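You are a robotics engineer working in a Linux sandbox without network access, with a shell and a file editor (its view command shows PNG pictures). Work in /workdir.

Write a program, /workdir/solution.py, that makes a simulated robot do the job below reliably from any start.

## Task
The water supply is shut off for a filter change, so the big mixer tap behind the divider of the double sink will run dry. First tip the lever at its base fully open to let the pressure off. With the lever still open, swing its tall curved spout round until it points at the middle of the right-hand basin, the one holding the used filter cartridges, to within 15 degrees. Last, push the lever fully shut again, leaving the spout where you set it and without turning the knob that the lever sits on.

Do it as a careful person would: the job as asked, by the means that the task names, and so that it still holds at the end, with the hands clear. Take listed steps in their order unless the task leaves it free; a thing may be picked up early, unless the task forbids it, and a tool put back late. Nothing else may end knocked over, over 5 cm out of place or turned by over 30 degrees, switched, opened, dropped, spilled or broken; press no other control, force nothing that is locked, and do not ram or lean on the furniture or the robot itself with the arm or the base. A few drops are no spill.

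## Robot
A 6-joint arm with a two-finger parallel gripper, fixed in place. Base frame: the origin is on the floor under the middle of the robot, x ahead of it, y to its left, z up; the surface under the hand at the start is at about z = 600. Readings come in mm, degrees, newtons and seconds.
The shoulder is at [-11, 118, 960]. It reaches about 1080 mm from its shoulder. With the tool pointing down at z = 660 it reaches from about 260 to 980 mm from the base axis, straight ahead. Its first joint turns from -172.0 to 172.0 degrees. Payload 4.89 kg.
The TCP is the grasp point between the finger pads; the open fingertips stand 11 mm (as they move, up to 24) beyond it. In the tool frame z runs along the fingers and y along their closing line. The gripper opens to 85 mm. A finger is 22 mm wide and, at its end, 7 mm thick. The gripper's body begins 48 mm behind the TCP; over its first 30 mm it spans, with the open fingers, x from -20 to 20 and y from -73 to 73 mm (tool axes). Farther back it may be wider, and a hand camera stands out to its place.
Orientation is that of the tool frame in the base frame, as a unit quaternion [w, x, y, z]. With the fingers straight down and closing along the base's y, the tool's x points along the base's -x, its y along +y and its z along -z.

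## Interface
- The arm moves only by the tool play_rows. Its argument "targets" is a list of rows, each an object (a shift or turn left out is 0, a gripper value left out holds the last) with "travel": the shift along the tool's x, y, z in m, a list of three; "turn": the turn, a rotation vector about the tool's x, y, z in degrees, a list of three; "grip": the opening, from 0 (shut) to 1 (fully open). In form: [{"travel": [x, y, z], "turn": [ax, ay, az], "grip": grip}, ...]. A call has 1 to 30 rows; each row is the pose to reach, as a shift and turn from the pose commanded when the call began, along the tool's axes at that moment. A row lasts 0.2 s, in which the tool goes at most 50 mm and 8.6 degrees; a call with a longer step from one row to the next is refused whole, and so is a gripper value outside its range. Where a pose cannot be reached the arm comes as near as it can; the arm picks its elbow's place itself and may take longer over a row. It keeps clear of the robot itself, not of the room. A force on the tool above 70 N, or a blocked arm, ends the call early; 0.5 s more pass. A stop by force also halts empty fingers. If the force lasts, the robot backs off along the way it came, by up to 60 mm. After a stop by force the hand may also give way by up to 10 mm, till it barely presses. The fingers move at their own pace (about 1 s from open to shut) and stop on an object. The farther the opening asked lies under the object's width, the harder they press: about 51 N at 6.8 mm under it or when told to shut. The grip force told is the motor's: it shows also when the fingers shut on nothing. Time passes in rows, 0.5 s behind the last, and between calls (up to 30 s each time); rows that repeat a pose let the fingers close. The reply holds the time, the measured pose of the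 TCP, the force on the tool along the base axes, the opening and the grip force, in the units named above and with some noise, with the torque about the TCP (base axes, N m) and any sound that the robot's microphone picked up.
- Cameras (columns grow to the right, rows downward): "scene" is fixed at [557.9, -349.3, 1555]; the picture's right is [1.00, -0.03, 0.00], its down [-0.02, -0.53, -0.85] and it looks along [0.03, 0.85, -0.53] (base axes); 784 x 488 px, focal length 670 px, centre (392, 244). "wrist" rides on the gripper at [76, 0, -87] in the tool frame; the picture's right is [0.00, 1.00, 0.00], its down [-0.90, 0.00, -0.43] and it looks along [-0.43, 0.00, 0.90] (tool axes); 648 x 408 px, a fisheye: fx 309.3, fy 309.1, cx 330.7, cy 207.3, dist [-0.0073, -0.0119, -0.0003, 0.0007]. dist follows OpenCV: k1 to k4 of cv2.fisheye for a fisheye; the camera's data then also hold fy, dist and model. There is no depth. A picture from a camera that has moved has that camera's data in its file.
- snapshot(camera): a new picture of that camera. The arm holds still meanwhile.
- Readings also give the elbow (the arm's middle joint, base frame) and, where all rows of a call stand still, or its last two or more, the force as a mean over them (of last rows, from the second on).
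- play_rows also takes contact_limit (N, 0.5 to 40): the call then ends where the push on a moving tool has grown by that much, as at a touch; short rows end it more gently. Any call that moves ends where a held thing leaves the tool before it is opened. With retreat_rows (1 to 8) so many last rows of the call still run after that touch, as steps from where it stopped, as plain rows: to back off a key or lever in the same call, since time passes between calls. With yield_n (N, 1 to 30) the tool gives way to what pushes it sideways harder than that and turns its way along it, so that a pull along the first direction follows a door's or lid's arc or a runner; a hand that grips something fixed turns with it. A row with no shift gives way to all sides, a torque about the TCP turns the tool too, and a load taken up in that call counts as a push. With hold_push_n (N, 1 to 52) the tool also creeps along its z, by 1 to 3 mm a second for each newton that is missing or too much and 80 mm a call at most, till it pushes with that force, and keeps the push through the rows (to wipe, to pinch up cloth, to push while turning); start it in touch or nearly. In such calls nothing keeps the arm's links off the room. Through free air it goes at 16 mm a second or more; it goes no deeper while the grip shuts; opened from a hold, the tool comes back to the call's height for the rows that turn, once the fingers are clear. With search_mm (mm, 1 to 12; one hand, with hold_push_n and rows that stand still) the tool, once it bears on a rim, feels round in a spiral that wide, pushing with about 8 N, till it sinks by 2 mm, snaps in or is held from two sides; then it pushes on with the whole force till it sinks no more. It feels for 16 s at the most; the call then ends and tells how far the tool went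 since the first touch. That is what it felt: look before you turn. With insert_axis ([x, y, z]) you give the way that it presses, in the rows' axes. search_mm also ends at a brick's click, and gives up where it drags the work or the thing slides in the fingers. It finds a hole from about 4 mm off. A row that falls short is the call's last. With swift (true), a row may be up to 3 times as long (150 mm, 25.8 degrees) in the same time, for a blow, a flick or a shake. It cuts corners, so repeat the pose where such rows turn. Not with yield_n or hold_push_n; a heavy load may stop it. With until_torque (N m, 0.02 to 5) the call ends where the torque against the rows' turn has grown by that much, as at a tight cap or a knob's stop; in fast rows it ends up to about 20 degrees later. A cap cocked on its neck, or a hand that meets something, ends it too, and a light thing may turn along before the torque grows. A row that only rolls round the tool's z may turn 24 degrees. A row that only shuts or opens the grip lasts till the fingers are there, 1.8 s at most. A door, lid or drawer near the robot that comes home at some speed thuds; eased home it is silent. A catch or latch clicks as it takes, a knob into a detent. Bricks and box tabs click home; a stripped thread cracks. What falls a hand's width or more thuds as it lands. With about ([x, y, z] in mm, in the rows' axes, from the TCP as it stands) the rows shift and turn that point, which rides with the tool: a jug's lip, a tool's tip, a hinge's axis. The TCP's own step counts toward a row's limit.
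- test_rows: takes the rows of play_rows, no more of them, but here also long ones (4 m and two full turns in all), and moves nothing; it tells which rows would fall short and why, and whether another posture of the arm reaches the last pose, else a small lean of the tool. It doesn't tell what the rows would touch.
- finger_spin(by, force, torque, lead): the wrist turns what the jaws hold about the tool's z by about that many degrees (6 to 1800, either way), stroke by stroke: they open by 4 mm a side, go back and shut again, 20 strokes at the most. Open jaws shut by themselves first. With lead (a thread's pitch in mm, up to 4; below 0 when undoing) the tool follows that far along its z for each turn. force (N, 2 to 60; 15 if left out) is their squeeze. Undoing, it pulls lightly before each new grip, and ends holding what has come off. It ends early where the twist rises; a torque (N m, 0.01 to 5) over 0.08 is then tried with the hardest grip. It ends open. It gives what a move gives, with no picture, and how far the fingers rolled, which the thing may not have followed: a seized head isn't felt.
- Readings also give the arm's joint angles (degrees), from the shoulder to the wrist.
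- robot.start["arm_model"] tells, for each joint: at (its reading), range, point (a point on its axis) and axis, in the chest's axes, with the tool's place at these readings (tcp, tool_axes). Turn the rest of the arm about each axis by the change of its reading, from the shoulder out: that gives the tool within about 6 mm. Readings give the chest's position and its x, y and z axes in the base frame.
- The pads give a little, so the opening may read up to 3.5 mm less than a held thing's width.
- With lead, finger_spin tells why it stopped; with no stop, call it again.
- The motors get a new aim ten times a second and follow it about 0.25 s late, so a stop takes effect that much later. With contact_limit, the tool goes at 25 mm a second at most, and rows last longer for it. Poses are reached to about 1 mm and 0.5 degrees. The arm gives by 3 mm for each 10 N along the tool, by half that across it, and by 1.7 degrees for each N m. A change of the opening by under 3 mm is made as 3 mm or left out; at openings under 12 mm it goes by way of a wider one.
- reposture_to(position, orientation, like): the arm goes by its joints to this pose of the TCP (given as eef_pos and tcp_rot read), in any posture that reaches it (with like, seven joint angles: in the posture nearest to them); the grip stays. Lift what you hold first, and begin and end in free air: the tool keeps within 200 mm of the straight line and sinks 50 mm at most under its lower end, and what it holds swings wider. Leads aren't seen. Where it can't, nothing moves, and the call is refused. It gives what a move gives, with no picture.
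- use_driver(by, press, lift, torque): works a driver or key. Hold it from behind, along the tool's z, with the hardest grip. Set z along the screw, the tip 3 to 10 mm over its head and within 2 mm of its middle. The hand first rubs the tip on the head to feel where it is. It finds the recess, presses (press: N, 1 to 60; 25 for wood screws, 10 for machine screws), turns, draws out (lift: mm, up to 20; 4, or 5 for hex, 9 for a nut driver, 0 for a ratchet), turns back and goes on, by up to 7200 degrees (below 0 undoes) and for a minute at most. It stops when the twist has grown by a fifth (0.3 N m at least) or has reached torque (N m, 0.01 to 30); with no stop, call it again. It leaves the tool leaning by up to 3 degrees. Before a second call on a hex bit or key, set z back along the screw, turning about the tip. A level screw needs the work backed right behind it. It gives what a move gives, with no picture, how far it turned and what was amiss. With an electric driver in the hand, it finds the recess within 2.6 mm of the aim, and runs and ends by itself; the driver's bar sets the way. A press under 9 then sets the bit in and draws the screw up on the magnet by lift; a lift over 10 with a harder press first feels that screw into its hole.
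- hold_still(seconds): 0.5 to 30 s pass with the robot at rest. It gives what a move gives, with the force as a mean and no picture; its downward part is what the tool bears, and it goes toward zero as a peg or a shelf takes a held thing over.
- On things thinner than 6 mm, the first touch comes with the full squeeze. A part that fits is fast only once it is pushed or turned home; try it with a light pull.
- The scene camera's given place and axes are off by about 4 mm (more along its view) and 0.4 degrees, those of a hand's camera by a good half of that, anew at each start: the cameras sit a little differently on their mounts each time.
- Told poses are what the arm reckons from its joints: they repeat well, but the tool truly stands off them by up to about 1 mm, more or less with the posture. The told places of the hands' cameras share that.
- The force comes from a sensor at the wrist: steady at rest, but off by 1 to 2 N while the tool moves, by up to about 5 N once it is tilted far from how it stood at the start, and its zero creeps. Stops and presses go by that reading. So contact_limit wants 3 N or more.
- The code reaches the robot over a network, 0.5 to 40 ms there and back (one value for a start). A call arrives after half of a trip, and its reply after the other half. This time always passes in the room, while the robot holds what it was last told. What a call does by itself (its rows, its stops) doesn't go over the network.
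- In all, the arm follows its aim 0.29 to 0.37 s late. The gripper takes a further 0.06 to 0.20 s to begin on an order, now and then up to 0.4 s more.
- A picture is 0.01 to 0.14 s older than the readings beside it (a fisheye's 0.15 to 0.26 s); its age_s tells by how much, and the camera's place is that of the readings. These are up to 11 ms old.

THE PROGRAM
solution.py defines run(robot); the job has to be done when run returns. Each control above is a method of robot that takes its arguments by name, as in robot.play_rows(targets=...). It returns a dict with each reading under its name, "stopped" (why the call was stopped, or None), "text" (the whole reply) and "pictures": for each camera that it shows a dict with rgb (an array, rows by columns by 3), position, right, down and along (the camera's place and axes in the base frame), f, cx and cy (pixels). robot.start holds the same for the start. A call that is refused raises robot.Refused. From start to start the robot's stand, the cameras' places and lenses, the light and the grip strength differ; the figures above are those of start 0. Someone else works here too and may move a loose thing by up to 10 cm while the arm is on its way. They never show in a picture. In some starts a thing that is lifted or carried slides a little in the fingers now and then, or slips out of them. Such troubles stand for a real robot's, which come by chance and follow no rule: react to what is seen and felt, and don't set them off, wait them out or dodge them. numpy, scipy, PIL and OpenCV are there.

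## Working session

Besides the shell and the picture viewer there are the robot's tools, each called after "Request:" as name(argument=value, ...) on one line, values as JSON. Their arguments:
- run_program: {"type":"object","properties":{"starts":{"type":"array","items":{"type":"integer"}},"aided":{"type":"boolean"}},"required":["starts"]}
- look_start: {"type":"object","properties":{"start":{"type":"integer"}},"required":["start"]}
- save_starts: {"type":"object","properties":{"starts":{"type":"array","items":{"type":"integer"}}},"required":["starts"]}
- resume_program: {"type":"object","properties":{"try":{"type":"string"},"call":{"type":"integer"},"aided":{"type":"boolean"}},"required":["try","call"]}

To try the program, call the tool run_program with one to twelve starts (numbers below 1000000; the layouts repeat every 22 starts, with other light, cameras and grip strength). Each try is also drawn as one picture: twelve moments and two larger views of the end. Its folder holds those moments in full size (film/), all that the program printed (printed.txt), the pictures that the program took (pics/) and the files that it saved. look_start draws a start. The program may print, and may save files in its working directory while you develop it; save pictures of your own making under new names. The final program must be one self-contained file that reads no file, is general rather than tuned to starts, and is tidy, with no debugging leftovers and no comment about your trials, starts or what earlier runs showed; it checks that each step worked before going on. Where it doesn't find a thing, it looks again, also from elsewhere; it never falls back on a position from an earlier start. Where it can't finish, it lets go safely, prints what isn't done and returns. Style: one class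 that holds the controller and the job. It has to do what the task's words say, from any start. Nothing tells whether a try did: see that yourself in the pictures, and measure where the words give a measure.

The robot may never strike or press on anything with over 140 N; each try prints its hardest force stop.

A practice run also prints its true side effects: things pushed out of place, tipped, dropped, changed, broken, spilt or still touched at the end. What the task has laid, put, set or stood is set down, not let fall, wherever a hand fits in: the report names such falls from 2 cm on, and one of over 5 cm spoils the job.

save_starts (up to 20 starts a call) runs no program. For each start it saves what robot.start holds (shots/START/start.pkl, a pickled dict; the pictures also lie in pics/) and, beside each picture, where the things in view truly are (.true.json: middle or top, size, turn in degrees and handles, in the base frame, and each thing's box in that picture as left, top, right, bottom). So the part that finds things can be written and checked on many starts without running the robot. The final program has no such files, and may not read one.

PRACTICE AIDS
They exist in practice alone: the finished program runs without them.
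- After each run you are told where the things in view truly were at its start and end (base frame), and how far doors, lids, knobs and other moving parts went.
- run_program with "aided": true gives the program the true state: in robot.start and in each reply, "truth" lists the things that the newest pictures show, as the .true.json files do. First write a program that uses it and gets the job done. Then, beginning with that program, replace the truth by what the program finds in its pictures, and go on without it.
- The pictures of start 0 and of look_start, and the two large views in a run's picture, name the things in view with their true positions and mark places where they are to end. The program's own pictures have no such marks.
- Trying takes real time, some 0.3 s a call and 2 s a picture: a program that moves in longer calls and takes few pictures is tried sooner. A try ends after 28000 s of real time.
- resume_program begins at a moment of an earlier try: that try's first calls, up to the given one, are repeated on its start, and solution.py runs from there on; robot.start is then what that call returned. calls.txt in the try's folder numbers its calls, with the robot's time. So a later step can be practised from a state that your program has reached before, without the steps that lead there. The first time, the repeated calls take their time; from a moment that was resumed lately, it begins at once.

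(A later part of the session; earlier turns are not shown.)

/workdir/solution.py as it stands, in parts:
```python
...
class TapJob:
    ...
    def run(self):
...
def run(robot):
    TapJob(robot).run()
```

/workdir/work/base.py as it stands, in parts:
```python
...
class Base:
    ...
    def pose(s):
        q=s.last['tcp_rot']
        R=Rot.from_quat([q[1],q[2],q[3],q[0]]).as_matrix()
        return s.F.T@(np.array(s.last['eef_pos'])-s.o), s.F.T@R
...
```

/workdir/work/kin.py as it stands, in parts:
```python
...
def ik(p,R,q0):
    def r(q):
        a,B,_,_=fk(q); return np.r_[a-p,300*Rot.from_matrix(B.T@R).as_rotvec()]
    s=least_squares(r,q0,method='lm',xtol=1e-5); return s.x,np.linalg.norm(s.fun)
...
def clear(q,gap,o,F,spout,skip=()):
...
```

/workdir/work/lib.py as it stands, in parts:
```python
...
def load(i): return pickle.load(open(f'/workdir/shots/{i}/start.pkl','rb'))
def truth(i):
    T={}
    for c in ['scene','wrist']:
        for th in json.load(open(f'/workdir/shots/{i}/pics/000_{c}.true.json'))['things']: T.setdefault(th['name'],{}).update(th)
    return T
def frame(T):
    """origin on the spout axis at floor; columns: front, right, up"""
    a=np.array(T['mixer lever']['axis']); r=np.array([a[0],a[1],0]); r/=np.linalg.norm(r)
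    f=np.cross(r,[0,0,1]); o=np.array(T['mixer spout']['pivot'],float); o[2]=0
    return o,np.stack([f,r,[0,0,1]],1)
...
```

```bash
cd /workdir/work; ls; cat lib.py; cat t_coarse.py; cat kin.py; cat dbg.py
```

```text
C.npy
G.json
base.py
calib.py
dbg.py
exp2.py
explore.py
kin.py
lev.png
lib.py
m_scene0.png
m_scene1.png
m_wrist0.png
m_wrist1.png
mont.py
ov.png
ov0.py
rect.png
t_coarse.py
tri.py
v.png
import numpy as np, cv2, json, pickle
from scipy.spatial.transform import Rotation as Rot
def project(p, P):
    P=np.asarray(P,float); d=P-np.asarray(p['position'],float)
    x=d@np.asarray(p['right']); y=d@np.asarray(p['down']); z=d@np.asarray(p['along'])
    if p.get('model')=='fisheye':
        r=np.hypot(x,y)+1e-9; t=np.arctan2(r,z); k=p['dist']; t2=t*t
        td=t*(1+t2*(k[0]+t2*(k[1]+t2*(k[2]+t2*k[3]))))
        u=p['cx']+p['f']*td*x/r; v=p['cy']+p['fy']*td*y/r
        bad=t>1.25
    else:
        zz=np.maximum(z,1e-3); u=p['cx']+p['f']*x/zz; v=p['cy']+p['f']*y/zz; bad=z<1
    return np.stack([np.where(bad,-1e4,u),np.where(bad,-1e4,v)],-1)
def load(i): return pickle.load(open(f'/workdir/shots/{i}/start.pkl','rb'))
def truth(i):
    T={}
    for c in ['scene','wrist']:
        for th in json.load(open(f'/workdir/shots/{i}/pics/000_{c}.true.json'))['things']: T.setdefault(th['name'],{}).update(th)
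    return T
def frame(T):
    """origin on the spout axis at floor; columns: front, right, up"""
    a=np.array(T['mixer lever']['axis']); r=np.array([a[0],a[1],0]); r/=np.linalg.norm(r)
    f=np.cross(r,[0,0,1]); o=np.array(T['mixer spout']['pivot'],float); o[2]=0
    return o,np.stack([f,r,[0,0,1]],1)
def rect(p,o,R,z,f0=-150,f1=650,r0=-650,r1=650,s=1.0):
    F,Rr=np.meshgrid(np.arange(f0,f1,s),np.arange(r0,r1,s),indexing='ij')
    P=o+np.stack([F,Rr,np.full_like(F,z,dtype=float)],-1)@R.T
    uv=project(p,P).astype(np.float32)
    return cv2.remap(p['rgb'][...,::-1],uv[...,0],uv[...,1],cv2.INTER_CUBIC)
import os; os.environ['OMP_NUM_THREADS']='1'; os.environ['OPENBLAS_NUM_THREADS']='1'
import sys,time; sys.path.insert(0,'..')
from lib import *
import solution as S
cv2.setNumThreads(1)
np.set_printoptions(suppress=True,linewidth=200,precision=2)
class R: pass
def one(i):
    r=R(); r.start=load(i); j=S.TapJob(r); o,F=frame(truth(i)); tr=np.r_[o[:2],790.4,np.degrees(np.arctan2(F[1,0],F[0,0]))%360]
    views=[j.view(n,p) for n,p in r.start['pictures'].items()]
    t=time.time(); log=[]
    sup=j.support
    def spy(v,parts,state=None,reach=1.0):
        x=sup(v,parts,state,reach)
        if state is None and parts!=('arch',): log.append(round(float(x),2))
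        return x
    j.support=spy
    sg=j.sink_guesses; G=[]
    def spy2(v):
        g=sg(v); G.append(g[0]-tr); return g
    j.sink_guesses=spy2
    ok=j.locate(views)
    return f"{i} {ok} {G[0].round()} {(j.state['place']-tr).round(1)} {j.state['spout'].round(1)} {log} {time.time()-t:.0f}s"
if __name__=='__main__':
    from multiprocessing import Pool
    ids=[int(a) for a in sys.argv[1:]] or sorted(int(a) for a in os.listdir('../shots'))
    with Pool(2) as p:
        for s in p.imap(one,ids): print(s,flush=True)
from lib import *
from scipy.optimize import least_squares
def unit(v):
    v=np.asarray(v,float); return v/np.linalg.norm(v)
AM=load(0)['arm_model']; IDX=[0,1,3,4,5,6]
def fk(q):
    R=np.eye(3); t=np.zeros(3); pts=[];axs=[]
    for j,a in zip(IDX,q):
        p=np.array(AM['point'][j])+[0,0,960]; w=unit(AM['axis'][j])
        pts.append(R@p+t); axs.append(R@w)
        Q=Rot.from_rotvec(w*np.radians(a-AM['at'][j])).as_matrix()
        t=R@(p-Q@p)+t; R=R@Q
    return R@(np.array(AM['tcp'])+[0,0,960])+t, R@np.array(AM['tool_axes']).T, np.array(pts),np.array(axs)
def ik(p,R,q0):
    def r(q):
        a,B,_,_=fk(q); return np.r_[a-p,300*Rot.from_matrix(B.T@R).as_rotvec()]
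    s=least_squares(r,q0,method='lm',xtol=1e-5); return s.x,np.linalg.norm(s.fun)
def cap(a,b,r,n=8): return np.c_[np.linspace(a,b,n),np.full(n,r)]
def body(q,gap):
    p,R,P,A=fk(q); B={}
    T=lambda v:p+R@np.array(v,float)
    h=gap/2
    B['finger']=np.vstack([cap(T([x,s*(h+4),20-gap*.15]),T([x,s*(h+6),-14-gap*.15]),5) for s in(1,-1) for x in(-6,6)])
    B['link']=np.vstack([cap(T([x,s*(h+16),-20-gap*.15]),T([x,s*(35+h*.62),-55]),11) for s in(1,-1) for x in(-9,9)]+[cap(T([x,s*(35+h*.62),-55]),T([x,s*30,-80]),11) for s in(1,-1) for x in(-9,9)])
    B['grip']=cap(T([0,0,-85]),T([0,0,-150]),40)
    B['cam']=np.vstack([cap(T([83,0,-100]),T([40,0,-120]),25),cap(T([-50,0,-95]),T([-50,0,-115]),24)])
    B['w3']=cap(T([0,0,-150]),T([0,0,-260]),45)
    B['w2']=np.vstack([cap(P[4],P[4]+(P[4]-P[5]+ (P[5]-P[4])@A[5]*A[5])*0,45),cap(P[4]+A[4]*15,p-242*R[:,2],45)])
    B['w1']=cap(P[4],P[3]+unit(P[3]-P[4])*15,48)
    B['fore']=cap(P[3],P[2]+(P[3]-P[2])@A[2]*A[2],42,14)
    return B
def room(spout,lever=0):
    O={}
    def arch(o,ang,Ra,z0,zend,r):
        e=np.array([np.cos(np.radians(ang)),np.sin(np.radians(ang)),0]); Z=np.array([0,0,1.]); th=np.linspace(0,np.pi,30)[:,None]; o=np.array(o,float)
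        return np.vstack([cap(o+Z*790,o+Z*z0,r,30),np.c_[o+e*Ra*(1-np.cos(th))+Z*(z0+Ra*np.sin(th)),np.full(30,r)],cap(o+e*2*Ra+Z*z0,o+e*2*Ra+Z*zend,r)])
    O['spout']=arch([0,0,0],spout,102.5,1061,1040,12.5)
    O['body']=np.vstack([cap([0,0,790],[0,0,890],22),cap([0,-3,846],[60,-3,846],21)])
    O['thin']=arch([0,288,0],-30,65,1010,975,7)
    O['cart']=np.vstack([cap([f,r,800],[f,r,835],36,3) for f,r in[(345,105),(275,155),(225,220),(290,255)]])
    O['bottles']=np.vstack([cap([f,r,800],[f,r,z],40) for f,r,z in[(0,350,1050),(40,395,1010),(100,400,940)]])
    return O
def clear(q,gap,o,F,spout,skip=()):
    B=body(q,gap); O=room(spout); out={}
    for bn,b in B.items():
        c=(b[:,:3]-o)@F; r=b[:,3]
        D={on:(np.linalg.norm(c[:,None]-x[None,:,:3],axis=2)-r[:,None]-x[None,:,3]).min() for on,x in O.items()}
        D['wall']=(c[:,0]+65-r).min(); D['counter']=(c[:,2]-800-r).min()
        D['cupb']=(np.linalg.norm(np.maximum(np.c_[c[:,0]-165,c[:,1]+265,1355-c[:,2]],0),axis=1)-r).min()
        D['mast']=(np.linalg.norm(b[:,:2]-[-90,-170],axis=1)-r-28).min()
        for on,d in D.items():
            if (bn,on) not in skip: out[bn,on]=d
    return sorted(out.items(),key=lambda x:x[1])
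STANDS=[frame(truth(i)) for i in (0,1,2)]
def show(name,p,R,gap,spout,skip=()):
    print(name,np.round(p),'u',(-R[:,2]).round(2),'x',R[:,0].round(2))
    for o,F in STANDS:
        P=o+F@p; a=np.degrees(np.arctan2(P[1],P[0]-60))-12
        q,e=ik(P,F@R,[a,20,90,120,70,-40])
        print('    ',q.round(),round(e),' '.join(f'{a}/{b}:{d:.0f}' for (a,b),d in clear(q,gap,o,F,spout,skip)[:4]))
def direction(az,lean):
    az,lean=np.radians([az,lean]); return np.array([np.sin(lean)*np.cos(az),np.sin(lean)*np.sin(az),np.cos(lean)])
PV=np.array([60.3,-2.8,846]); EL=np.radians(42); D0=np.array([0,np.cos(EL),np.sin(EL)]); H=np.cross(D0,[1,0,0])
def tip(a): return Rot.from_rotvec(H*np.radians(a)).as_matrix()
def grasp(u,t,pt,side,deep=12):
    z=-u; y=unit(np.cross(u,t)); x=np.cross(y,z)
    if x@side<0: x,y=-x,-y
    return pt-deep*z,np.stack([x,y,z],1)
if __name__=='__main__':
    for name,az,lean,sp,side in [('open',20,25,-42,[1,1,0]),('open',45,20,-42,[1,1,0]),('open',20,25,-42,[-1,-1,0]),('close',-25,30,35,[1,1,0]),('close',-25,30,35,[-1,-1,0]),('close',-30,25,35,[-1,-1,0])]:
        p,R=grasp(direction(az,lean),D0,PV+56*D0,np.array(side))
        print('== y.h',(R[:,1]@H).round(2))
        for a in (0,28): show(f'{name} {az} {lean} {a}',PV+tip(a)@(p-PV),tip(a)@R,35,sp)
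import sys; sys.path.insert(0,'..')
from lib import *; from mont import mont
import solution as S
np.set_printoptions(suppress=True,linewidth=200,precision=2)
class R: pass
def draw(j,v,parts=S.ALL_PARTS,sc=1.5,reach=1.0):
    im=cv2.resize(v['picture']['rgb'][...,::-1],None,fx=sc,fy=sc,interpolation=cv2.INTER_CUBIC)
    px=j.outline_pixels(v,j.state,parts); vis,_,_,st,_=j.edges(v,j.state,parts,reach)
    for u,a,s in zip(px,vis,st):
        if abs(u).max()<3000: cv2.circle(im,tuple((((u+.5)*sc-.5)*16).astype(int)),18,(255,0,0) if not a else (0,255,0) if s>.4 else (0,0,255),-1,cv2.LINE_AA,4)
    return im
if __name__=='__main__':
  ims=[]
  for i in map(int,sys.argv[1:]):
    r=R(); r.start=load(i); j=S.TapJob(r); S.GOOD_SUPPORT=0
    views=[j.view(n,p) for n,p in r.start['pictures'].items()]
    j.locate(views); print(j.state)
    ims+=[draw(j,v,S.FIXED_PARTS+('arch',),1.25) for v in views]
  mont(ims,'ov.png',2)
```

```bash
cd /workdir; sed -n 325,400p solution.py; nproc
```

```text
                break
            steps = asked + np.array([1.0] if near_stop or push > MOST_PUSH / 2 else [1.5, 3.0])
            asked = steps[-1]
            come, push = turn(steps)
        turn(np.linspace(asked, come + 1.0, 5)[1:])
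        return abs(come - expected) < 2 * LEVER_TOLERANCE

    def turn_by(self, pivot, axis, point, wanted):
        """Turns the held part by the wanted angle, unless it resists too much."""
        turn = self.turner(pivot, axis, point, np.sign(wanted))
        wanted = abs(wanted)
        asked, come, push = 0.0, 0.0, 0.0
        while come < wanted - 0.5 and push < MOST_PUSH:
            stride = min(wanted - come, 15.0 if come > 2 and push < MOST_PUSH / 3 else 2.0)
            steps = np.linspace(asked, asked + stride, 6)[1:]
            asked = steps[-1]
            come, push = turn(steps)
        turn([come])

    def leave_tap(self):
        """Lets go, draws the hand straight back and takes it out in front of the tap."""
        if self.at_work:
            self.set_gap(min(self.reading["finger_gap"] + 28, FULL_GAP))
            self.move(backed_off(self.command, 50), step=12)
            self.move(backed_off(self.command, 70), step=25)
            self.at_work = False
        origin, axes = self.tap_pose(self.state)
        missing = 210 - (self.command[0] - origin) @ axes[:, 0]
        if missing > 0:
            self.move((self.command[0] + missing * axes[:, 0], self.command[1]))

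    def let_go_safely(self):
        if self.at_work:
            try:
                self.leave_tap()
            except (RuntimeError, self.robot.Refused) as trouble:
                print(f"The hand could not be drawn clear: {trouble}.")

    # ------------------------------------------------------------------ moving the arm

    def measured_pose(self):
        w, x, y, z = self.reading["tcp_rot"]
        return np.array(self.reading["eef_pos"]), Rotation.from_quat([x, y, z, w]).as_matrix()

    def in_base(self, position, axes):
        origin, tap_axes = self.tap_pose(self.state)
        return origin + tap_axes @ position, tap_axes @ axes

    def play(self, poses, gap=None, **options):
        """Runs the hand through the poses; returns why it was stopped, or None."""
        position, axes = self.command
        rows = [{"travel": (axes.T @ (to - position) / 1000).tolist(),
                 "turn": rotation_between(axes, to_axes).tolist()} for to, to_axes in poses]
        if gap is not None:
            rows = [dict(row, grip=gap / FULL_GAP) for row in rows]
        self.reading = self.robot.play_rows(targets=rows, **options)
        self.command = self.measured_pose() if self.reading["stopped"] else poses[-1]
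        return self.reading["stopped"]

    def try_move(self, pose, gap=None, step=40, **options):
        """Moves the free hand straight to the pose; tells whether it got there."""
        for _ in range(4):
            position, axes = self.command
            shift, turn = pose[0] - position, rotation_between(axes, pose[1])
            count = int(max(np.linalg.norm(shift) / step, np.linalg.norm(turn) / 7)) + 1
            shares = np.arange(1, count + 1)[:29] / count
            poses = [(position + share * shift, axes @ rotation(turn, share)) for share in shares]
            stopped = self.play(poses + poses[-1:], gap, **options)
            position, axes = self.command = self.measured_pose()
            if stopped:
                return False
            if (np.linalg.norm(pose[0] - position) < 2
                    and np.linalg.norm(rotation_between(axes, pose[1])) < 1.2):
                return True
        return False

2
```

```bash
cd /workdir/work; python3 t_coarse.py $(seq 26 65)
```

```text
26 True [-3.  1. -0.  1.] [-2.3 -2.1  2.7  0.2] [-42.3] [0.61, 0.58, 0.41, 0.33, 0.31, 0.29] 4s
27 True [ 10.   2. -20.   1.] [-1.3 -0.4 -2.   0. ] [-41.8] [0.66, 0.59, 0.4, 0.28, 0.4, 0.28] 4s
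28 True [-10.  -7.  -0.   1.] [-1.4 -3.5  0.9 -0.2] [-41.9] [0.63, 0.7, 0.33, 0.17, 0.41, 0.33] 4s
29 True [-3.  1. -0.  1.] [-1.5 -1.1  3.8  0. ] [-41.7] [0.61, 0.65, 0.36, 0.25, 0.38, 0.28] 4s
30 True [-14.   2.  20.  -1.] [ 0.4 -1.8  0.7 -0.1] [-42.2] [0.61, 0.72, 0.33, 0.26, 0.28, 0.31] 5s
31 True [-2. -6. -0. -1.] [-1.4 -3.3 -0.3 -0.1] [-43.1] [0.61, 0.51, 0.36, 0.26, 0.37, 0.27] 5s
32 True [-11.  -7.  -0.   1.] [-0.3 -2.1 -2.7  0.3] [-42.4] [0.58, 0.68, 0.35, 0.23, 0.36, 0.27] 5s
33 True [ 2.  2. -0. -1.] [-4.2  0.7  2.5  0.2] [-41.9] [0.64, 0.67, 0.35, 0.3, 0.31, 0.28] 5s
34 True [ 6. -7. -0. -1.] [ 1.2 -1.8 -0.6 -0.1] [-41.8] [0.65, 0.74, 0.39, 0.21, 0.4, 0.32] 5s
35 True [  5.  -6. -20.  -1.] [ 0.  -2.4  0.3  0. ] [-42.1] [0.58, 0.73, 0.37, 0.36, 0.38, 0.45] 5s
36 True [-6.  2. -0.  1.] [-2.5  0.5  2.1  0. ] [-41.6] [0.58, 0.66, 0.31, 0.34, 0.29, 0.32] 5s
37 True [-3. -6. -0.  1.] [-2.4 -4.8  0.7  0.1] [-42.8] [0.62, 0.61, 0.39, 0.39, 0.33, 0.31] 5s
38 True [ 2. -6. -0.  1.] [-2.5 -1.9  4.2  0.1] [-40.4] [0.63, 0.62, 0.37, 0.28, 0.37, 0.37] 5s
39 True [-3. -7. -0. -1.] [-1.2  1.1 -3.4  0.1] [-41.9] [0.63, 0.67, 0.4, 0.41, 0.41, 0.27] 5s
40 True [ 2. 10. -0.  1.] [-0.2  1.2  1.6  0. ] [-42.1] [0.61, 0.75, 0.36, 0.23, 0.37, 0.34] 5s
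41 True [-3.  1. -0.  1.] [-2.5 -1.7  0.8  0.1] [-42.2] [0.62, 0.71, 0.37, 0.18, 0.34, 0.29] 5s
42 True [-14.   2.  -0.  -1.] [-3.8 -1.8  2.   0.1] [-42.2] [0.61, 0.66, 0.35, 0.24, 0.33, 0.34] 5s
43 True [-6.  2. -0. -1.] [ 0.  -1.  -2.1  0.1] [-41.8] [0.61, 0.68, 0.37, 0.2, 0.33, 0.45] 5s
44 True [-2. -6. -0. -1.] [-6.5  0.2 -0.3  0.1] [-41.5] [0.63, 0.72, 0.39, 0.22, 0.34, 0.37] 5s
45 True [-11.  -7.  -0.   1.] [-3.5 -4.2  3.1  0.1] [-42.] [0.64, 0.67, 0.44, 0.28, 0.45, 0.3] 5s
46 True [ 2.  2. -0.  1.] [-1.6 -2.1  1.  -0.3] [-41.6] [0.62, 0.68, 0.37, 0.25, 0.39, 0.29] 4s
47 True [-2. -6. -0. -1.] [-1.7 -2.5  0.6 -0.1] [-42.2] [0.59, 0.64, 0.38, 0.26, 0.37, 0.27] 5s
48 True [-3.  2. -0.  1.] [ 0.8 -1.   0.2 -0. ] [-42.3] [0.6, 0.66, 0.36, 0.25, 0.43, 0.26] 5s
49 True [ 2. 10. -0. -1.] [-0.6  2.9  2.4  0.2] [-42.2] [0.64, 0.66, 0.35, 0.21, 0.34, 0.32] 5s
50 True [ -2.   1. -20.  -1.] [-3.7 -0.5 -0.3  0. ] [-42.] [0.6, 0.73, 0.37, 0.19, 0.36, 0.32] 5s
51 True [ 5. -7. -0. -1.] [ 2.4 -4.1  4.7 -0.1] [-42.9] [0.58, 0.68, 0.35, 0.38, 0.4, 0.29] 5s
52 True [ 2. 10. -0.  1.] [ 3.1  2.3 -4.1 -0.1] [-42.1] [0.61, 0.75, 0.36, 0.2, 0.35, 0.24] 5s
53 True [-2.  2. -0.  1.] [0.5 2.3 2.1 0.1] [-43.2] [0.57, 0.56, 0.38, 0.3, 0.29, 0.3] 5s
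54 True [-11.   2.  -0.   1.] [-2.6  2.7 -1.6  0.1] [-40.8] [0.62, 0.61, 0.44, 0.29, 0.34, 0.15] 5s
55 True [-6.  2. -0.  1.] [-1.5  0.6 -0.7  0. ] [-42.2] [0.58, 0.65, 0.34, 0.31, 0.32, 0.35] 5s
56 True [-10.   1.  -0.   1.] [-2.9  0.6  1.2 -0. ] [-41.9] [0.65, 0.74, 0.41, 0.36, 0.38, 0.23] 5s
57 True [-3.  1. -0.  1.] [-0.7 -2.7 -2.1  0. ] [-42.5] [0.6, 0.69, 0.36, 0.22, 0.42, 0.35] 5s
58 True [ 2. 10. -0.  1.] [ 1.8  1.2 -0.   0.2] [-42.1] [0.6, 0.67, 0.35, 0.18, 0.4, 0.32] 5s
59 True [-3.  2. -0. -1.] [-4.2 -0.5  1.5  0. ] [-42.2] [0.6, 0.7, 0.29, 0.29, 0.34, 0.15] 5s
60 True [-6.  2. -0. -1.] [-4.6  1.6  3.3 -0.1] [-42.5] [0.62, 0.61, 0.37, 0.24, 0.46, 0.36] 5s
61 True [ 5. -7. -0. -1.] [ 1.4 -2.6  2.6 -0.2] [-41.6] [0.63, 0.73, 0.39, 0.27, 0.4, 0.33] 5s
62 True [10. 10. -0.  1.] [-1.9  1.   2.9  0. ] [-42.2] [0.63, 0.64, 0.24, 0.19, 0.36, 0.32] 5s
63 True [-3. -7. -0. -1.] [ 1.2 -2.8 -0.1 -0.3] [-42.1] [0.56, 0.68, 0.42, 0.32, 0.37, 0.29] 5s
64 True [ 2.  2. -0.  1.] [-2.9 -0.3  2.3  0.2] [-41.7] [0.62, 0.66, 0.38, 0.24, 0.3, 0.41] 5s
65 True [-14.   2.  -0.  -1.] [-0.8  1.2 -1.8 -0. ] [-42.4] [0.64, 0.65, 0.32, 0.24, 0.36, 0.34] 6s
```

```bash
cd /workdir/work; cat > t_clear.py <<'EOF'
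import os; os.environ['OMP_NUM_THREADS']='1'; os.environ['OPENBLAS_NUM_THREADS']='1'
import sys; sys.path.insert(0,'..')
from kin import *
import solution as S, inspect
np.set_printoptions(suppress=True,linewidth=200,precision=1)
class Mock:
    Refused=type('Refused',(Exception,),{})
    def __init__(s,i):
        s.start=load(i); s.o,s.F=frame(truth(i))
        ja=[v for k,v in s.start.items() if 'joint' in k][0]
        s.q=np.array(ja)[IDX]; w,x,y,z=s.start['tcp_rot']
        s.p=np.array(s.start['eef_pos']); s.R=Rot.from_quat([x,y,z,w]).as_matrix(); s.gap=85; s.spout=-42.2; s.lever=0; s.held=None
    def play_rows(s,targets,**kw):
        p0,R0=s.p,s.R; worst={}; last=(p0,R0); J=[]
        who=[f.function for f in inspect.stack()[2:7] if f.function not in('try_move','move','<listcomp>')][:3]
        for t in targets:
            s.p=p0+R0@np.array(t['travel'])*1000; s.R=R0@Rot.from_rotvec(t['turn'],degrees=True).as_matrix()
            assert np.linalg.norm(s.p-last[0])<=50 and np.degrees(Rot.from_matrix(last[1].T@s.R).magnitude())<=8.6
            last=(s.p,s.R)
            if 'grip' in t: s.gap=t['grip']*85
            s.q,e=ik(s.p,s.R,s.q); J.append(s.q)
            if s.gap==0: s.gap=24.6 if s.p[2]>1000 else 9.8
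            sp=s.spout
            if s.gap==24.6:
                l=(s.p-s.o)@s.F; sp=s.spout=np.degrees(np.arctan2(l[1],l[0]))
            for k,d in clear(s.q,s.gap,s.o,s.F,sp)[:5]: worst[k]=min(worst.get(k,1e9),d)
        if np.linalg.norm(s.p-p0)>3 and s.gap not in (9.8,):
            print(who,((s.p-s.o)@s.F-[0,0,790]).round(),s.q.round(),round(e),' '.join(f'{a}/{b}:{d:.0f}' for (a,b),d in sorted(worst.items(),key=lambda x:x[1])[:4]))
        x,y,z,w=Rot.from_matrix(s.R).as_quat()
        return dict(eef_pos=s.p,tcp_rot=[w,x,y,z],stopped=None,wrist_force=[0,0,0],finger_gap=s.gap)
class J(S.TapJob):
    def find_tap(s):
        r=s.robot; s.state['place']=np.r_[r.o[:2],790.4,np.degrees(np.arctan2(r.F[1,0],r.F[0,0]))]; s.state['spout'][0]=-42.2; s.state['knob'][0]=42
    def fit(s,*a): pass
    def snapshot(s,c): return None
    def support(s,*a): return 1
    def find_spout(s,v): s.state['spout'][0]=s.robot.spout; return 1 if len(v)>=N else 0
    def find_lever(s,v,k): s.state['lever'][0]=s.robot.lever; return 1 if len(v)>=2*N else 0
    def turn_to_stop(s,p,a,pt,e):
        r=super().turn_to_stop(p,a,pt,e); s.robot.lever+=e; return True
N=int(sys.argv[2]); S.LEVER_TOLERANCE=.3
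J(Mock(int(sys.argv[1]))).run()
EOF
python3 t_clear.py 0 1 > c0.txt & python3 t_clear.py 2 1 > c2.txt; wait; cat c0.txt; echo; cat c2.txt
```

```text
['look', 'survey', 'run'] [331. -20. 407.] [ -2.  -4.  88.  90.  83. -46.] 0 fore/mast:81 cam/cupb:149 link/cupb:160 w3/cupb:165
['look', 'look_from_front', 'survey'] [285. -13. 277.] [-10.  -5. 124. 148.  58. -43.] 0 finger/spout:127 fore/mast:135 link/spout:138 cam/spout:176
['look', 'look_at_lever', 'survey'] [184. -22. 170.] [  3.  18. 122. 183.  70. -21.] 0 link/spout:55 finger/spout:77 grip/spout:86 cam/spout:90
['look', 'look_at_lever', 'survey'] [177.  54. 169.] [ -9.  23. 106. 147.  47. -66.] 0 link/spout:71 cam/cart:81 finger/spout:90 grip/spout:103
['take_hold', 'set_lever', 'run'] [127.  60. 226.] [ -0.  25.  86. 124.  65.  21.] 0 cam/cart:90 finger/spout:95 link/spout:97 cam/thin:100
['take_hold', 'set_lever', 'run'] [ 89.  48. 151.] [  3.  33.  86. 134.  66.  24.] 0 finger/spout:56 link/spout:58 finger/body:61 cam/thin:85
['take_hold', 'set_lever', 'run'] [ 64.  40. 102.] [  5.  38.  85. 139.  67.  26.] 0 finger/body:21 finger/spout:30 link/spout:32 link/body:36
['leave_tap', 'set_lever', 'run'] [133.  27. 128.] [  1.  31. 113. 186.  64.  52.] 0 finger/body:35 finger/counter:59 finger/spout:64 link/body:65
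['leave_tap', 'set_lever', 'run'] [185.  20. 174.] [ -3.  20. 120. 181.  61.  49.] 0 cam/spout:77 finger/body:89 finger/counter:101 finger/spout:108
['leave_tap', 'set_lever', 'run'] [210.  20. 174.] [ -5.  18. 123. 181.  60.  47.] 0 cam/spout:112 link/cart:119 link/spout:130 finger/counter:132
['look', 'look_at_lever', 'see_lever'] [184. -22. 170.] [  3.  18. 122. 183.  70. -21.] 0 link/spout:55 finger/spout:77 grip/spout:86 cam/spout:90
['look', 'look_at_lever', 'see_lever'] [177.  54. 169.] [ -9.  23. 106. 147.  47. -66.] 0 link/spout:71 cam/cart:81 finger/spout:90 grip/spout:103
['look', 'look_from_front', 'see_spout'] [285. -13. 277.] [-10.  -5. 124. 148.  58. -43.] 0 cam/cart:101 finger/spout:118 link/spout:122 link/thin:132
['take_hold', 'aim_spout', 'run'] [ 214. -194.  427.] [ 34.  -5. 107. 148. 113.  21.] 0 finger/spout:69 cam/cupb:74 grip/cupb:90 link/cupb:93
['take_hold', 'aim_spout', 'run'] [ 165. -150.  372.] [ 30.   4. 107. 157. 110.  18.] 0 finger/spout:36 link/spout:71 cam/cupb:74 w3/cupb:85
['take_hold', 'aim_spout', 'run'] [ 134. -122.  337.] [ 28.  10. 106. 163. 109.  17.] 0 finger/spout:14 link/spout:29 grip/spout:33 cam/spout:65
['turn', 'turn_by', 'aim_spout'] [ 138. -117.  337.] [ 26.   9. 107. 164. 106.  14.] 0 finger/spout:-0 link/spout:14 grip/spout:33 cam/spout:65
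['turn', 'turn_by', 'aim_spout'] [164. -77. 337.] [ 15.   4. 113. 167.  86.  -3.] 0 finger/spout:-0 link/spout:14 grip/spout:33 cam/spout:65
['turn', 'turn_by', 'aim_spout'] [178. -32. 337.] [  3.   4. 113. 162.  66. -22.] 0 finger/spout:-0 link/spout:14 grip/spout:33 cam/spout:65
['turn', 'turn_by', 'aim_spout'] [180.  15. 337.] [ -5.   7. 106. 148.  51. -43.] 0 finger/spout:-0 link/spout:14 grip/spout:33 cam/spout:65
['turn', 'turn_by', 'aim_spout'] [170.  61. 337.] [-10.  14.  94. 125.  42. -67.] 0 finger/spout:-0 link/spout:14 grip/spout:33 cam/spout:65
['turn', 'turn_by', 'aim_spout'] [149. 103. 337.] [-11.  25.  75.  98.  40. -91.] 0 finger/spout:-0 link/spout:14 grip/spout:33 cam/spout:65
['turn', 'turn_by', 'aim_spout'] [146. 107. 337.] [-11.  26.  73.  96.  40. -93.] 0 finger/spout:-0 link/spout:14 grip/spout:33 cam/spout:65
['leave_tap', 'aim_spout', 'run'] [177. 129. 369.] [-14.  24.  69.  87.  40. -98.] 0 finger/spout:13 link/spout:33 grip/spout:43 cam/spout:75
['leave_tap', 'aim_spout', 'run'] [221. 161. 414.] [ -19.   24.   61.   74.   41. -105.] 0 finger/spout:51 link/spout:86 grip/spout:106 finger/thin:135
['look', 'look_from_front', 'see_spout'] [285. -13. 277.] [-10.  -5. 124. 148.  58. -43.] 0 finger/spout:61 link/spout:90 grip/spout:126 cam/spout:142
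['look', 'look_at_lever', 'see_lever'] [184.  13. 169.] [ -4.  20. 117. 171.  57. -40.] 0 link/spout:53 finger/spout:71 grip/spout:82 cam/spout:82
['look', 'look_at_lever', 'see_lever'] [175. -63. 171.] [ 15.  19. 122. 188.  90.   0.] 0 link/spout:68 finger/spout:84 grip/spout:99 cam/spout:99
['take_hold', 'set_lever', 'run'] [174. -23. 196.] [ 11.  17. 118. 180.  89.  64.] 0 cam/spout:117 link/spout:123 finger/spout:125 grip/spout:133
['take_hold', 'set_lever', 'run'] [124.   9. 135.] [ 11.  30. 111. 185.  89.  64.] 0 finger/body:65 cam/spout:73 finger/spout:79 link/spout:87
['take_hold', 'set_lever', 'run'] [92. 30. 96.] [ 11.  37. 105. 187.  89.  64.] 0 finger/body:28 link/body:50 finger/spout:53 finger/counter:54
['leave_tap', 'set_lever', 'run'] [ 81.  28. 147.] [ 11.  31.  91. 148.  85.  38.] 0 finger/body:20 link/spout:24 finger/spout:30 link/body:32
['leave_tap', 'set_lever', 'run'] [109.  16. 210.] [ 10.  23.  93. 142.  85.  37.] 0 cam/spout:24 link/spout:46 finger/spout:50 w3/spout:51
['leave_tap', 'set_lever', 'run'] [210.  16. 210.] [  4.  12. 109. 146.  82.  32.] 0 cam/spout:33 grip/spout:66 link/spout:70 w3/spout:71
['look', 'look_at_lever', 'see_lever'] [184.  13. 169.] [ -4.  20. 117. 171.  57. -40.] 0 link/spout:53 cam/spout:67 finger/spout:71 grip/spout:82
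['look', 'look_at_lever', 'see_lever'] [175. -63. 171.] [ 15.  19. 122. 188.  90.   0.] 0 link/spout:68 finger/spout:84 grip/spout:99 cam/spout:99
['look', 'look_from_front', 'see_spout'] [285. -13. 277.] [-10.  -5. 124. 148.  58. -43.] 0 finger/spout:115 link/spout:121 fore/mast:145 cam/spout:155
Done: the lever was opened and shut again, the spout is -0.0 degrees off the basin's middle, and the knob has turned by 0.0.

['look', 'survey', 'run'] [331. -20. 407.] [-98.   3.  81.  89.  83. -53.] 0 fore/mast:62 w1/mast:119 cam/cupb:166 finger/spout:190
['look', 'look_from_front', 'survey'] [285. -13. 277.] [-106.    2.  116.  144.   55.  -49.] 0 fore/mast:35 w1/mast:103 finger/spout:127 link/spout:138
['look', 'look_at_lever', 'survey'] [184. -22. 170.] [-94.  22. 116. 178.  65. -26.] 0 fore/mast:46 link/spout:55 finger/spout:77 grip/spout:86
['look', 'look_at_lever', 'survey'] [177.  54. 169.] [-103.   29.   96.  138.   46.  -72.] 0 fore/mast:44 link/spout:71 cam/cart:81 finger/spout:90
['take_hold', 'set_lever', 'run'] [127.  60. 226.] [-95.  31.  75. 118.  64.  16.] 0 fore/mast:47 cam/cart:90 finger/spout:95 link/spout:97
['take_hold', 'set_lever', 'run'] [ 89.  48. 151.] [-92.  38.  76. 127.  65.  19.] 0 finger/spout:56 link/spout:58 finger/body:61 fore/mast:82
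['take_hold', 'set_lever', 'run'] [ 64.  40. 102.] [-90.  43.  75. 132.  65.  21.] 0 finger/body:21 finger/spout:30 link/spout:32 link/body:36
['leave_tap', 'set_lever', 'run'] [133.  27. 128.] [-95.  34. 105. 179.  60.  47.] 0 finger/body:35 finger/counter:59 finger/spout:64 link/body:65
['leave_tap', 'set_lever', 'run'] [185.  20. 174.] [-99.  25. 112. 174.  57.  44.] 0 fore/mast:59 cam/spout:77 finger/body:89 finger/counter:101
['leave_tap', 'set_lever', 'run'] [210.  20. 174.] [-101.   22.  115.  174.   56.   41.] 0 fore/mast:52 cam/spout:112 link/cart:119 link/spout:130
['look', 'look_at_lever', 'see_lever'] [184. -22. 170.] [-94.  22. 116. 178.  65. -26.] 0 fore/mast:54 link/spout:55 finger/spout:77 grip/spout:86
['look', 'look_at_lever', 'see_lever'] [177.  54. 169.] [-103.   29.   96.  138.   46.  -72.] 0 fore/mast:44 link/spout:71 cam/cart:81 finger/spout:90
['look', 'look_from_front', 'see_spout'] [285. -13. 277.] [-106.    2.  116.  144.   55.  -49.] 0 fore/mast:35 cam/cart:101 w1/mast:103 finger/spout:118
['take_hold', 'aim_spout', 'run'] [ 214. -194.  427.] [-67.  -5. 108. 151. 105.  13.] 0 fore/mast:49 finger/spout:69 cam/cupb:74 grip/cupb:90
['take_hold', 'aim_spout', 'run'] [ 165. -150.  372.] [-70.   5. 106. 160. 103.  11.] 0 finger/spout:36 link/spout:71 cam/cupb:74 w3/cupb:85
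['take_hold', 'aim_spout', 'run'] [ 134. -122.  337.] [-71.  12. 104. 164. 102.  10.] 0 finger/spout:14 link/spout:29 grip/spout:33 cam/spout:65
['turn', 'turn_by', 'aim_spout'] [ 138. -117.  337.] [-73.  11. 105. 165.  99.   8.] 0 finger/spout:-0 link/spout:14 grip/spout:33 cam/spout:65
['turn', 'turn_by', 'aim_spout'] [164. -77. 337.] [-84.   8. 109. 166.  79.  -9.] 0 finger/spout:-0 link/spout:14 grip/spout:33 cam/spout:65
['turn', 'turn_by', 'aim_spout'] [178. -32. 337.] [-94.   9. 106. 158.  61. -28.] 0 finger/spout:-0 link/spout:14 grip/spout:33 cam/spout:65
['turn', 'turn_by', 'aim_spout'] [180.  15. 337.] [-101.   13.   98.  141.   48.  -49.] 0 finger/spout:-0 link/spout:14 grip/spout:33 fore/mast:52
['turn', 'turn_by', 'aim_spout'] [170.  61. 337.] [-104.   21.   83.  117.   41.  -73.] 0 finger/spout:-0 link/spout:14 grip/spout:33 fore/mast:41
['turn', 'turn_by', 'aim_spout'] [149. 103. 337.] [-105.   34.   59.   88.   40.  -97.] 0 finger/spout:-0 link/spout:14 grip/spout:33 fore/mast:39
['turn', 'turn_by', 'aim_spout'] [146. 107. 337.] [-105.   35.   57.   85.   40.  -99.] 0 finger/spout:-0 link/spout:14 grip/spout:33 fore/mast:45
['leave_tap', 'aim_spout', 'run'] [177. 129. 369.] [-108.   35.   52.   76.   41. -103.] 0 finger/spout:13 link/spout:33 fore/mast:35 grip/spout:43
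['leave_tap', 'aim_spout', 'run'] [221. 161. 414.] [-112.   37.   41.   63.   42. -109.] 0 fore/mast:23 finger/spout:51 link/spout:86 grip/spout:106
['look', 'look_from_front', 'see_spout'] [285. -13. 277.] [-106.    2.  116.  144.   55.  -49.] 0 fore/mast:14 finger/spout:61 link/spout:90 w1/mast:103
['look', 'look_at_lever', 'see_lever'] [184.  13. 169.] [-100.   24.  109.  163.   54.  -46.] 0 fore/mast:41 link/spout:53 finger/spout:71 grip/spout:82
['look', 'look_at_lever', 'see_lever'] [175. -63. 171.] [-84.  22. 118. 186.  84.  -6.] 0 fore/mast:65 link/spout:68 finger/spout:84 grip/spout:99
['take_hold', 'set_lever', 'run'] [174. -23. 196.] [-87.  20. 113. 178.  84.  58.] 0 fore/mast:97 cam/spout:117 link/spout:123 finger/spout:125
['take_hold', 'set_lever', 'run'] [124.   9. 135.] [-86.  33. 105. 182.  84.  59.] 0 finger/body:65 cam/spout:73 finger/spout:79 link/spout:87
['take_hold', 'set_lever', 'run'] [92. 30. 96.] [-85.  40.  98. 183.  85.  59.] 0 finger/body:28 link/body:50 finger/spout:53 finger/counter:54
['leave_tap', 'set_lever', 'run'] [ 81.  28. 147.] [-85.  36.  84. 145.  83.  32.] 0 finger/body:20 link/spout:24 finger/spout:30 link/body:32
['leave_tap', 'set_lever', 'run'] [109.  16. 210.] [-86.  28.  86. 139.  82.  32.] 0 cam/spout:24 link/spout:46 finger/spout:50 w3/spout:51
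['leave_tap', 'set_lever', 'run'] [210.  16. 210.] [-93.  17. 102. 143.  79.  25.] 0 cam/spout:33 grip/spout:66 link/spout:70 w3/spout:71
['look', 'look_at_lever', 'see_lever'] [184.  13. 169.] [-100.   24.  109.  163.   54.  -46.] 0 link/spout:53 fore/mast:57 cam/spout:67 finger/spout:71
['look', 'look_at_lever', 'see_lever'] [175. -63. 171.] [-84.  22. 118. 186.  84.  -6.] 0 fore/mast:65 link/spout:68 finger/spout:84 grip/spout:99
['look', 'look_from_front', 'see_spout'] [285. -13. 277.] [-106.    2.  116.  144.   55.  -49.] 0 fore/mast:35 w1/mast:103 finger/spout:115 link/spout:121
Done: the lever was opened and shut again, the spout is 0.0 degrees off the basin's middle, and the knob has turned by 0.0.
```

```bash
cd /workdir; cp solution.py work/core.py; sed -i 's/        self.at_work = False\n        self.to_do/XX/' work/core.py
python3 - <<'EOF'
s=open('/workdir/work/core.py').read()
s=s.replace("""        self.at_work = False
        self.to_do =""","""        self.at_work = False
        self.rest_force = np.zeros(3)
        self.to_do =""",1)
open('/workdir/work/core.py','w').write(s)
EOF
cat > work/debug_tail.py <<'EOF'


# ---- development only
import pickle
np.set_printoptions(suppress=True, linewidth=200, precision=2)


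class Traced(TapJob):
    shots = None

    def say(self, *a):
        print(f"[{self.reading.get('clock', 0):6.1f}]", *a)

    def snapshot(self, camera):
        v = super().snapshot(camera)
        self.shots.append(dict(camera=camera, picture=v["picture"], tool_axes=v["tool_axes"], pose=v["pose"],
                               state={k: x.copy() for k, x in self.state.items()}))
        return v

    def locate(self, views):
        ok = super().locate(views)
        self.say("locate", ok, self.state["place"], self.state["spout"])
        return ok

    def survey(self):
        super().survey()
        self.say("survey", {k: v for k, v in self.state.items() if k != "scene"})

    def find_spout(self, views):
        s = super().find_spout(views)
        if self.shots:
            self.say("spout", self.state["spout"], round(s, 2), len(views))
        return s

    def find_lever(self, views, k):
        s = super().find_lever(views, k)
        self.say("lever", self.state["lever"], "knob", self.state["knob"], round(s, 2), len(views))
        return s

    def take_hold(self, pinch, width):
        ok = super().take_hold(pinch, width)
        self.say("hold", ok, self.reading["finger_gap"], self.reading["grasp_force"],
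                 np.array(self.reading["wrist_force"]) - self.rest_force, self.reading["stopped"])
        return ok

    def turner(self, *a):
        turn = super().turner(*a)

        def traced(angles):
            r = turn(angles)
            self.say("  turn %.1f come %.1f push %.1f" % (angles[-1], *r),
                     np.array(self.reading["wrist_force"]) - self.rest_force, np.array(self.reading["torque"]), self.reading["finger_gap"])
            return r
        return traced

    def set_gap(self, gap):
        super().set_gap(gap)
        self.say("gap", gap, self.reading["finger_gap"])

    def try_move(self, pose, *a, **k):
        ok = super().try_move(pose, *a, **k)
        if not ok:
            self.say("SHORT", pose[0], self.command[0], self.reading["text"])
        return ok


def run(robot):
    job = Traced(robot)
    job.shots = []
    try:
        job.run()
    finally:
        job.say("end")
        pickle.dump(job.shots, open("views.pkl", "wb"))
EOF
cat work/core.py work/debug_tail.py > solution.py; python3 -c "import solution"
```

```text
(no output)
```

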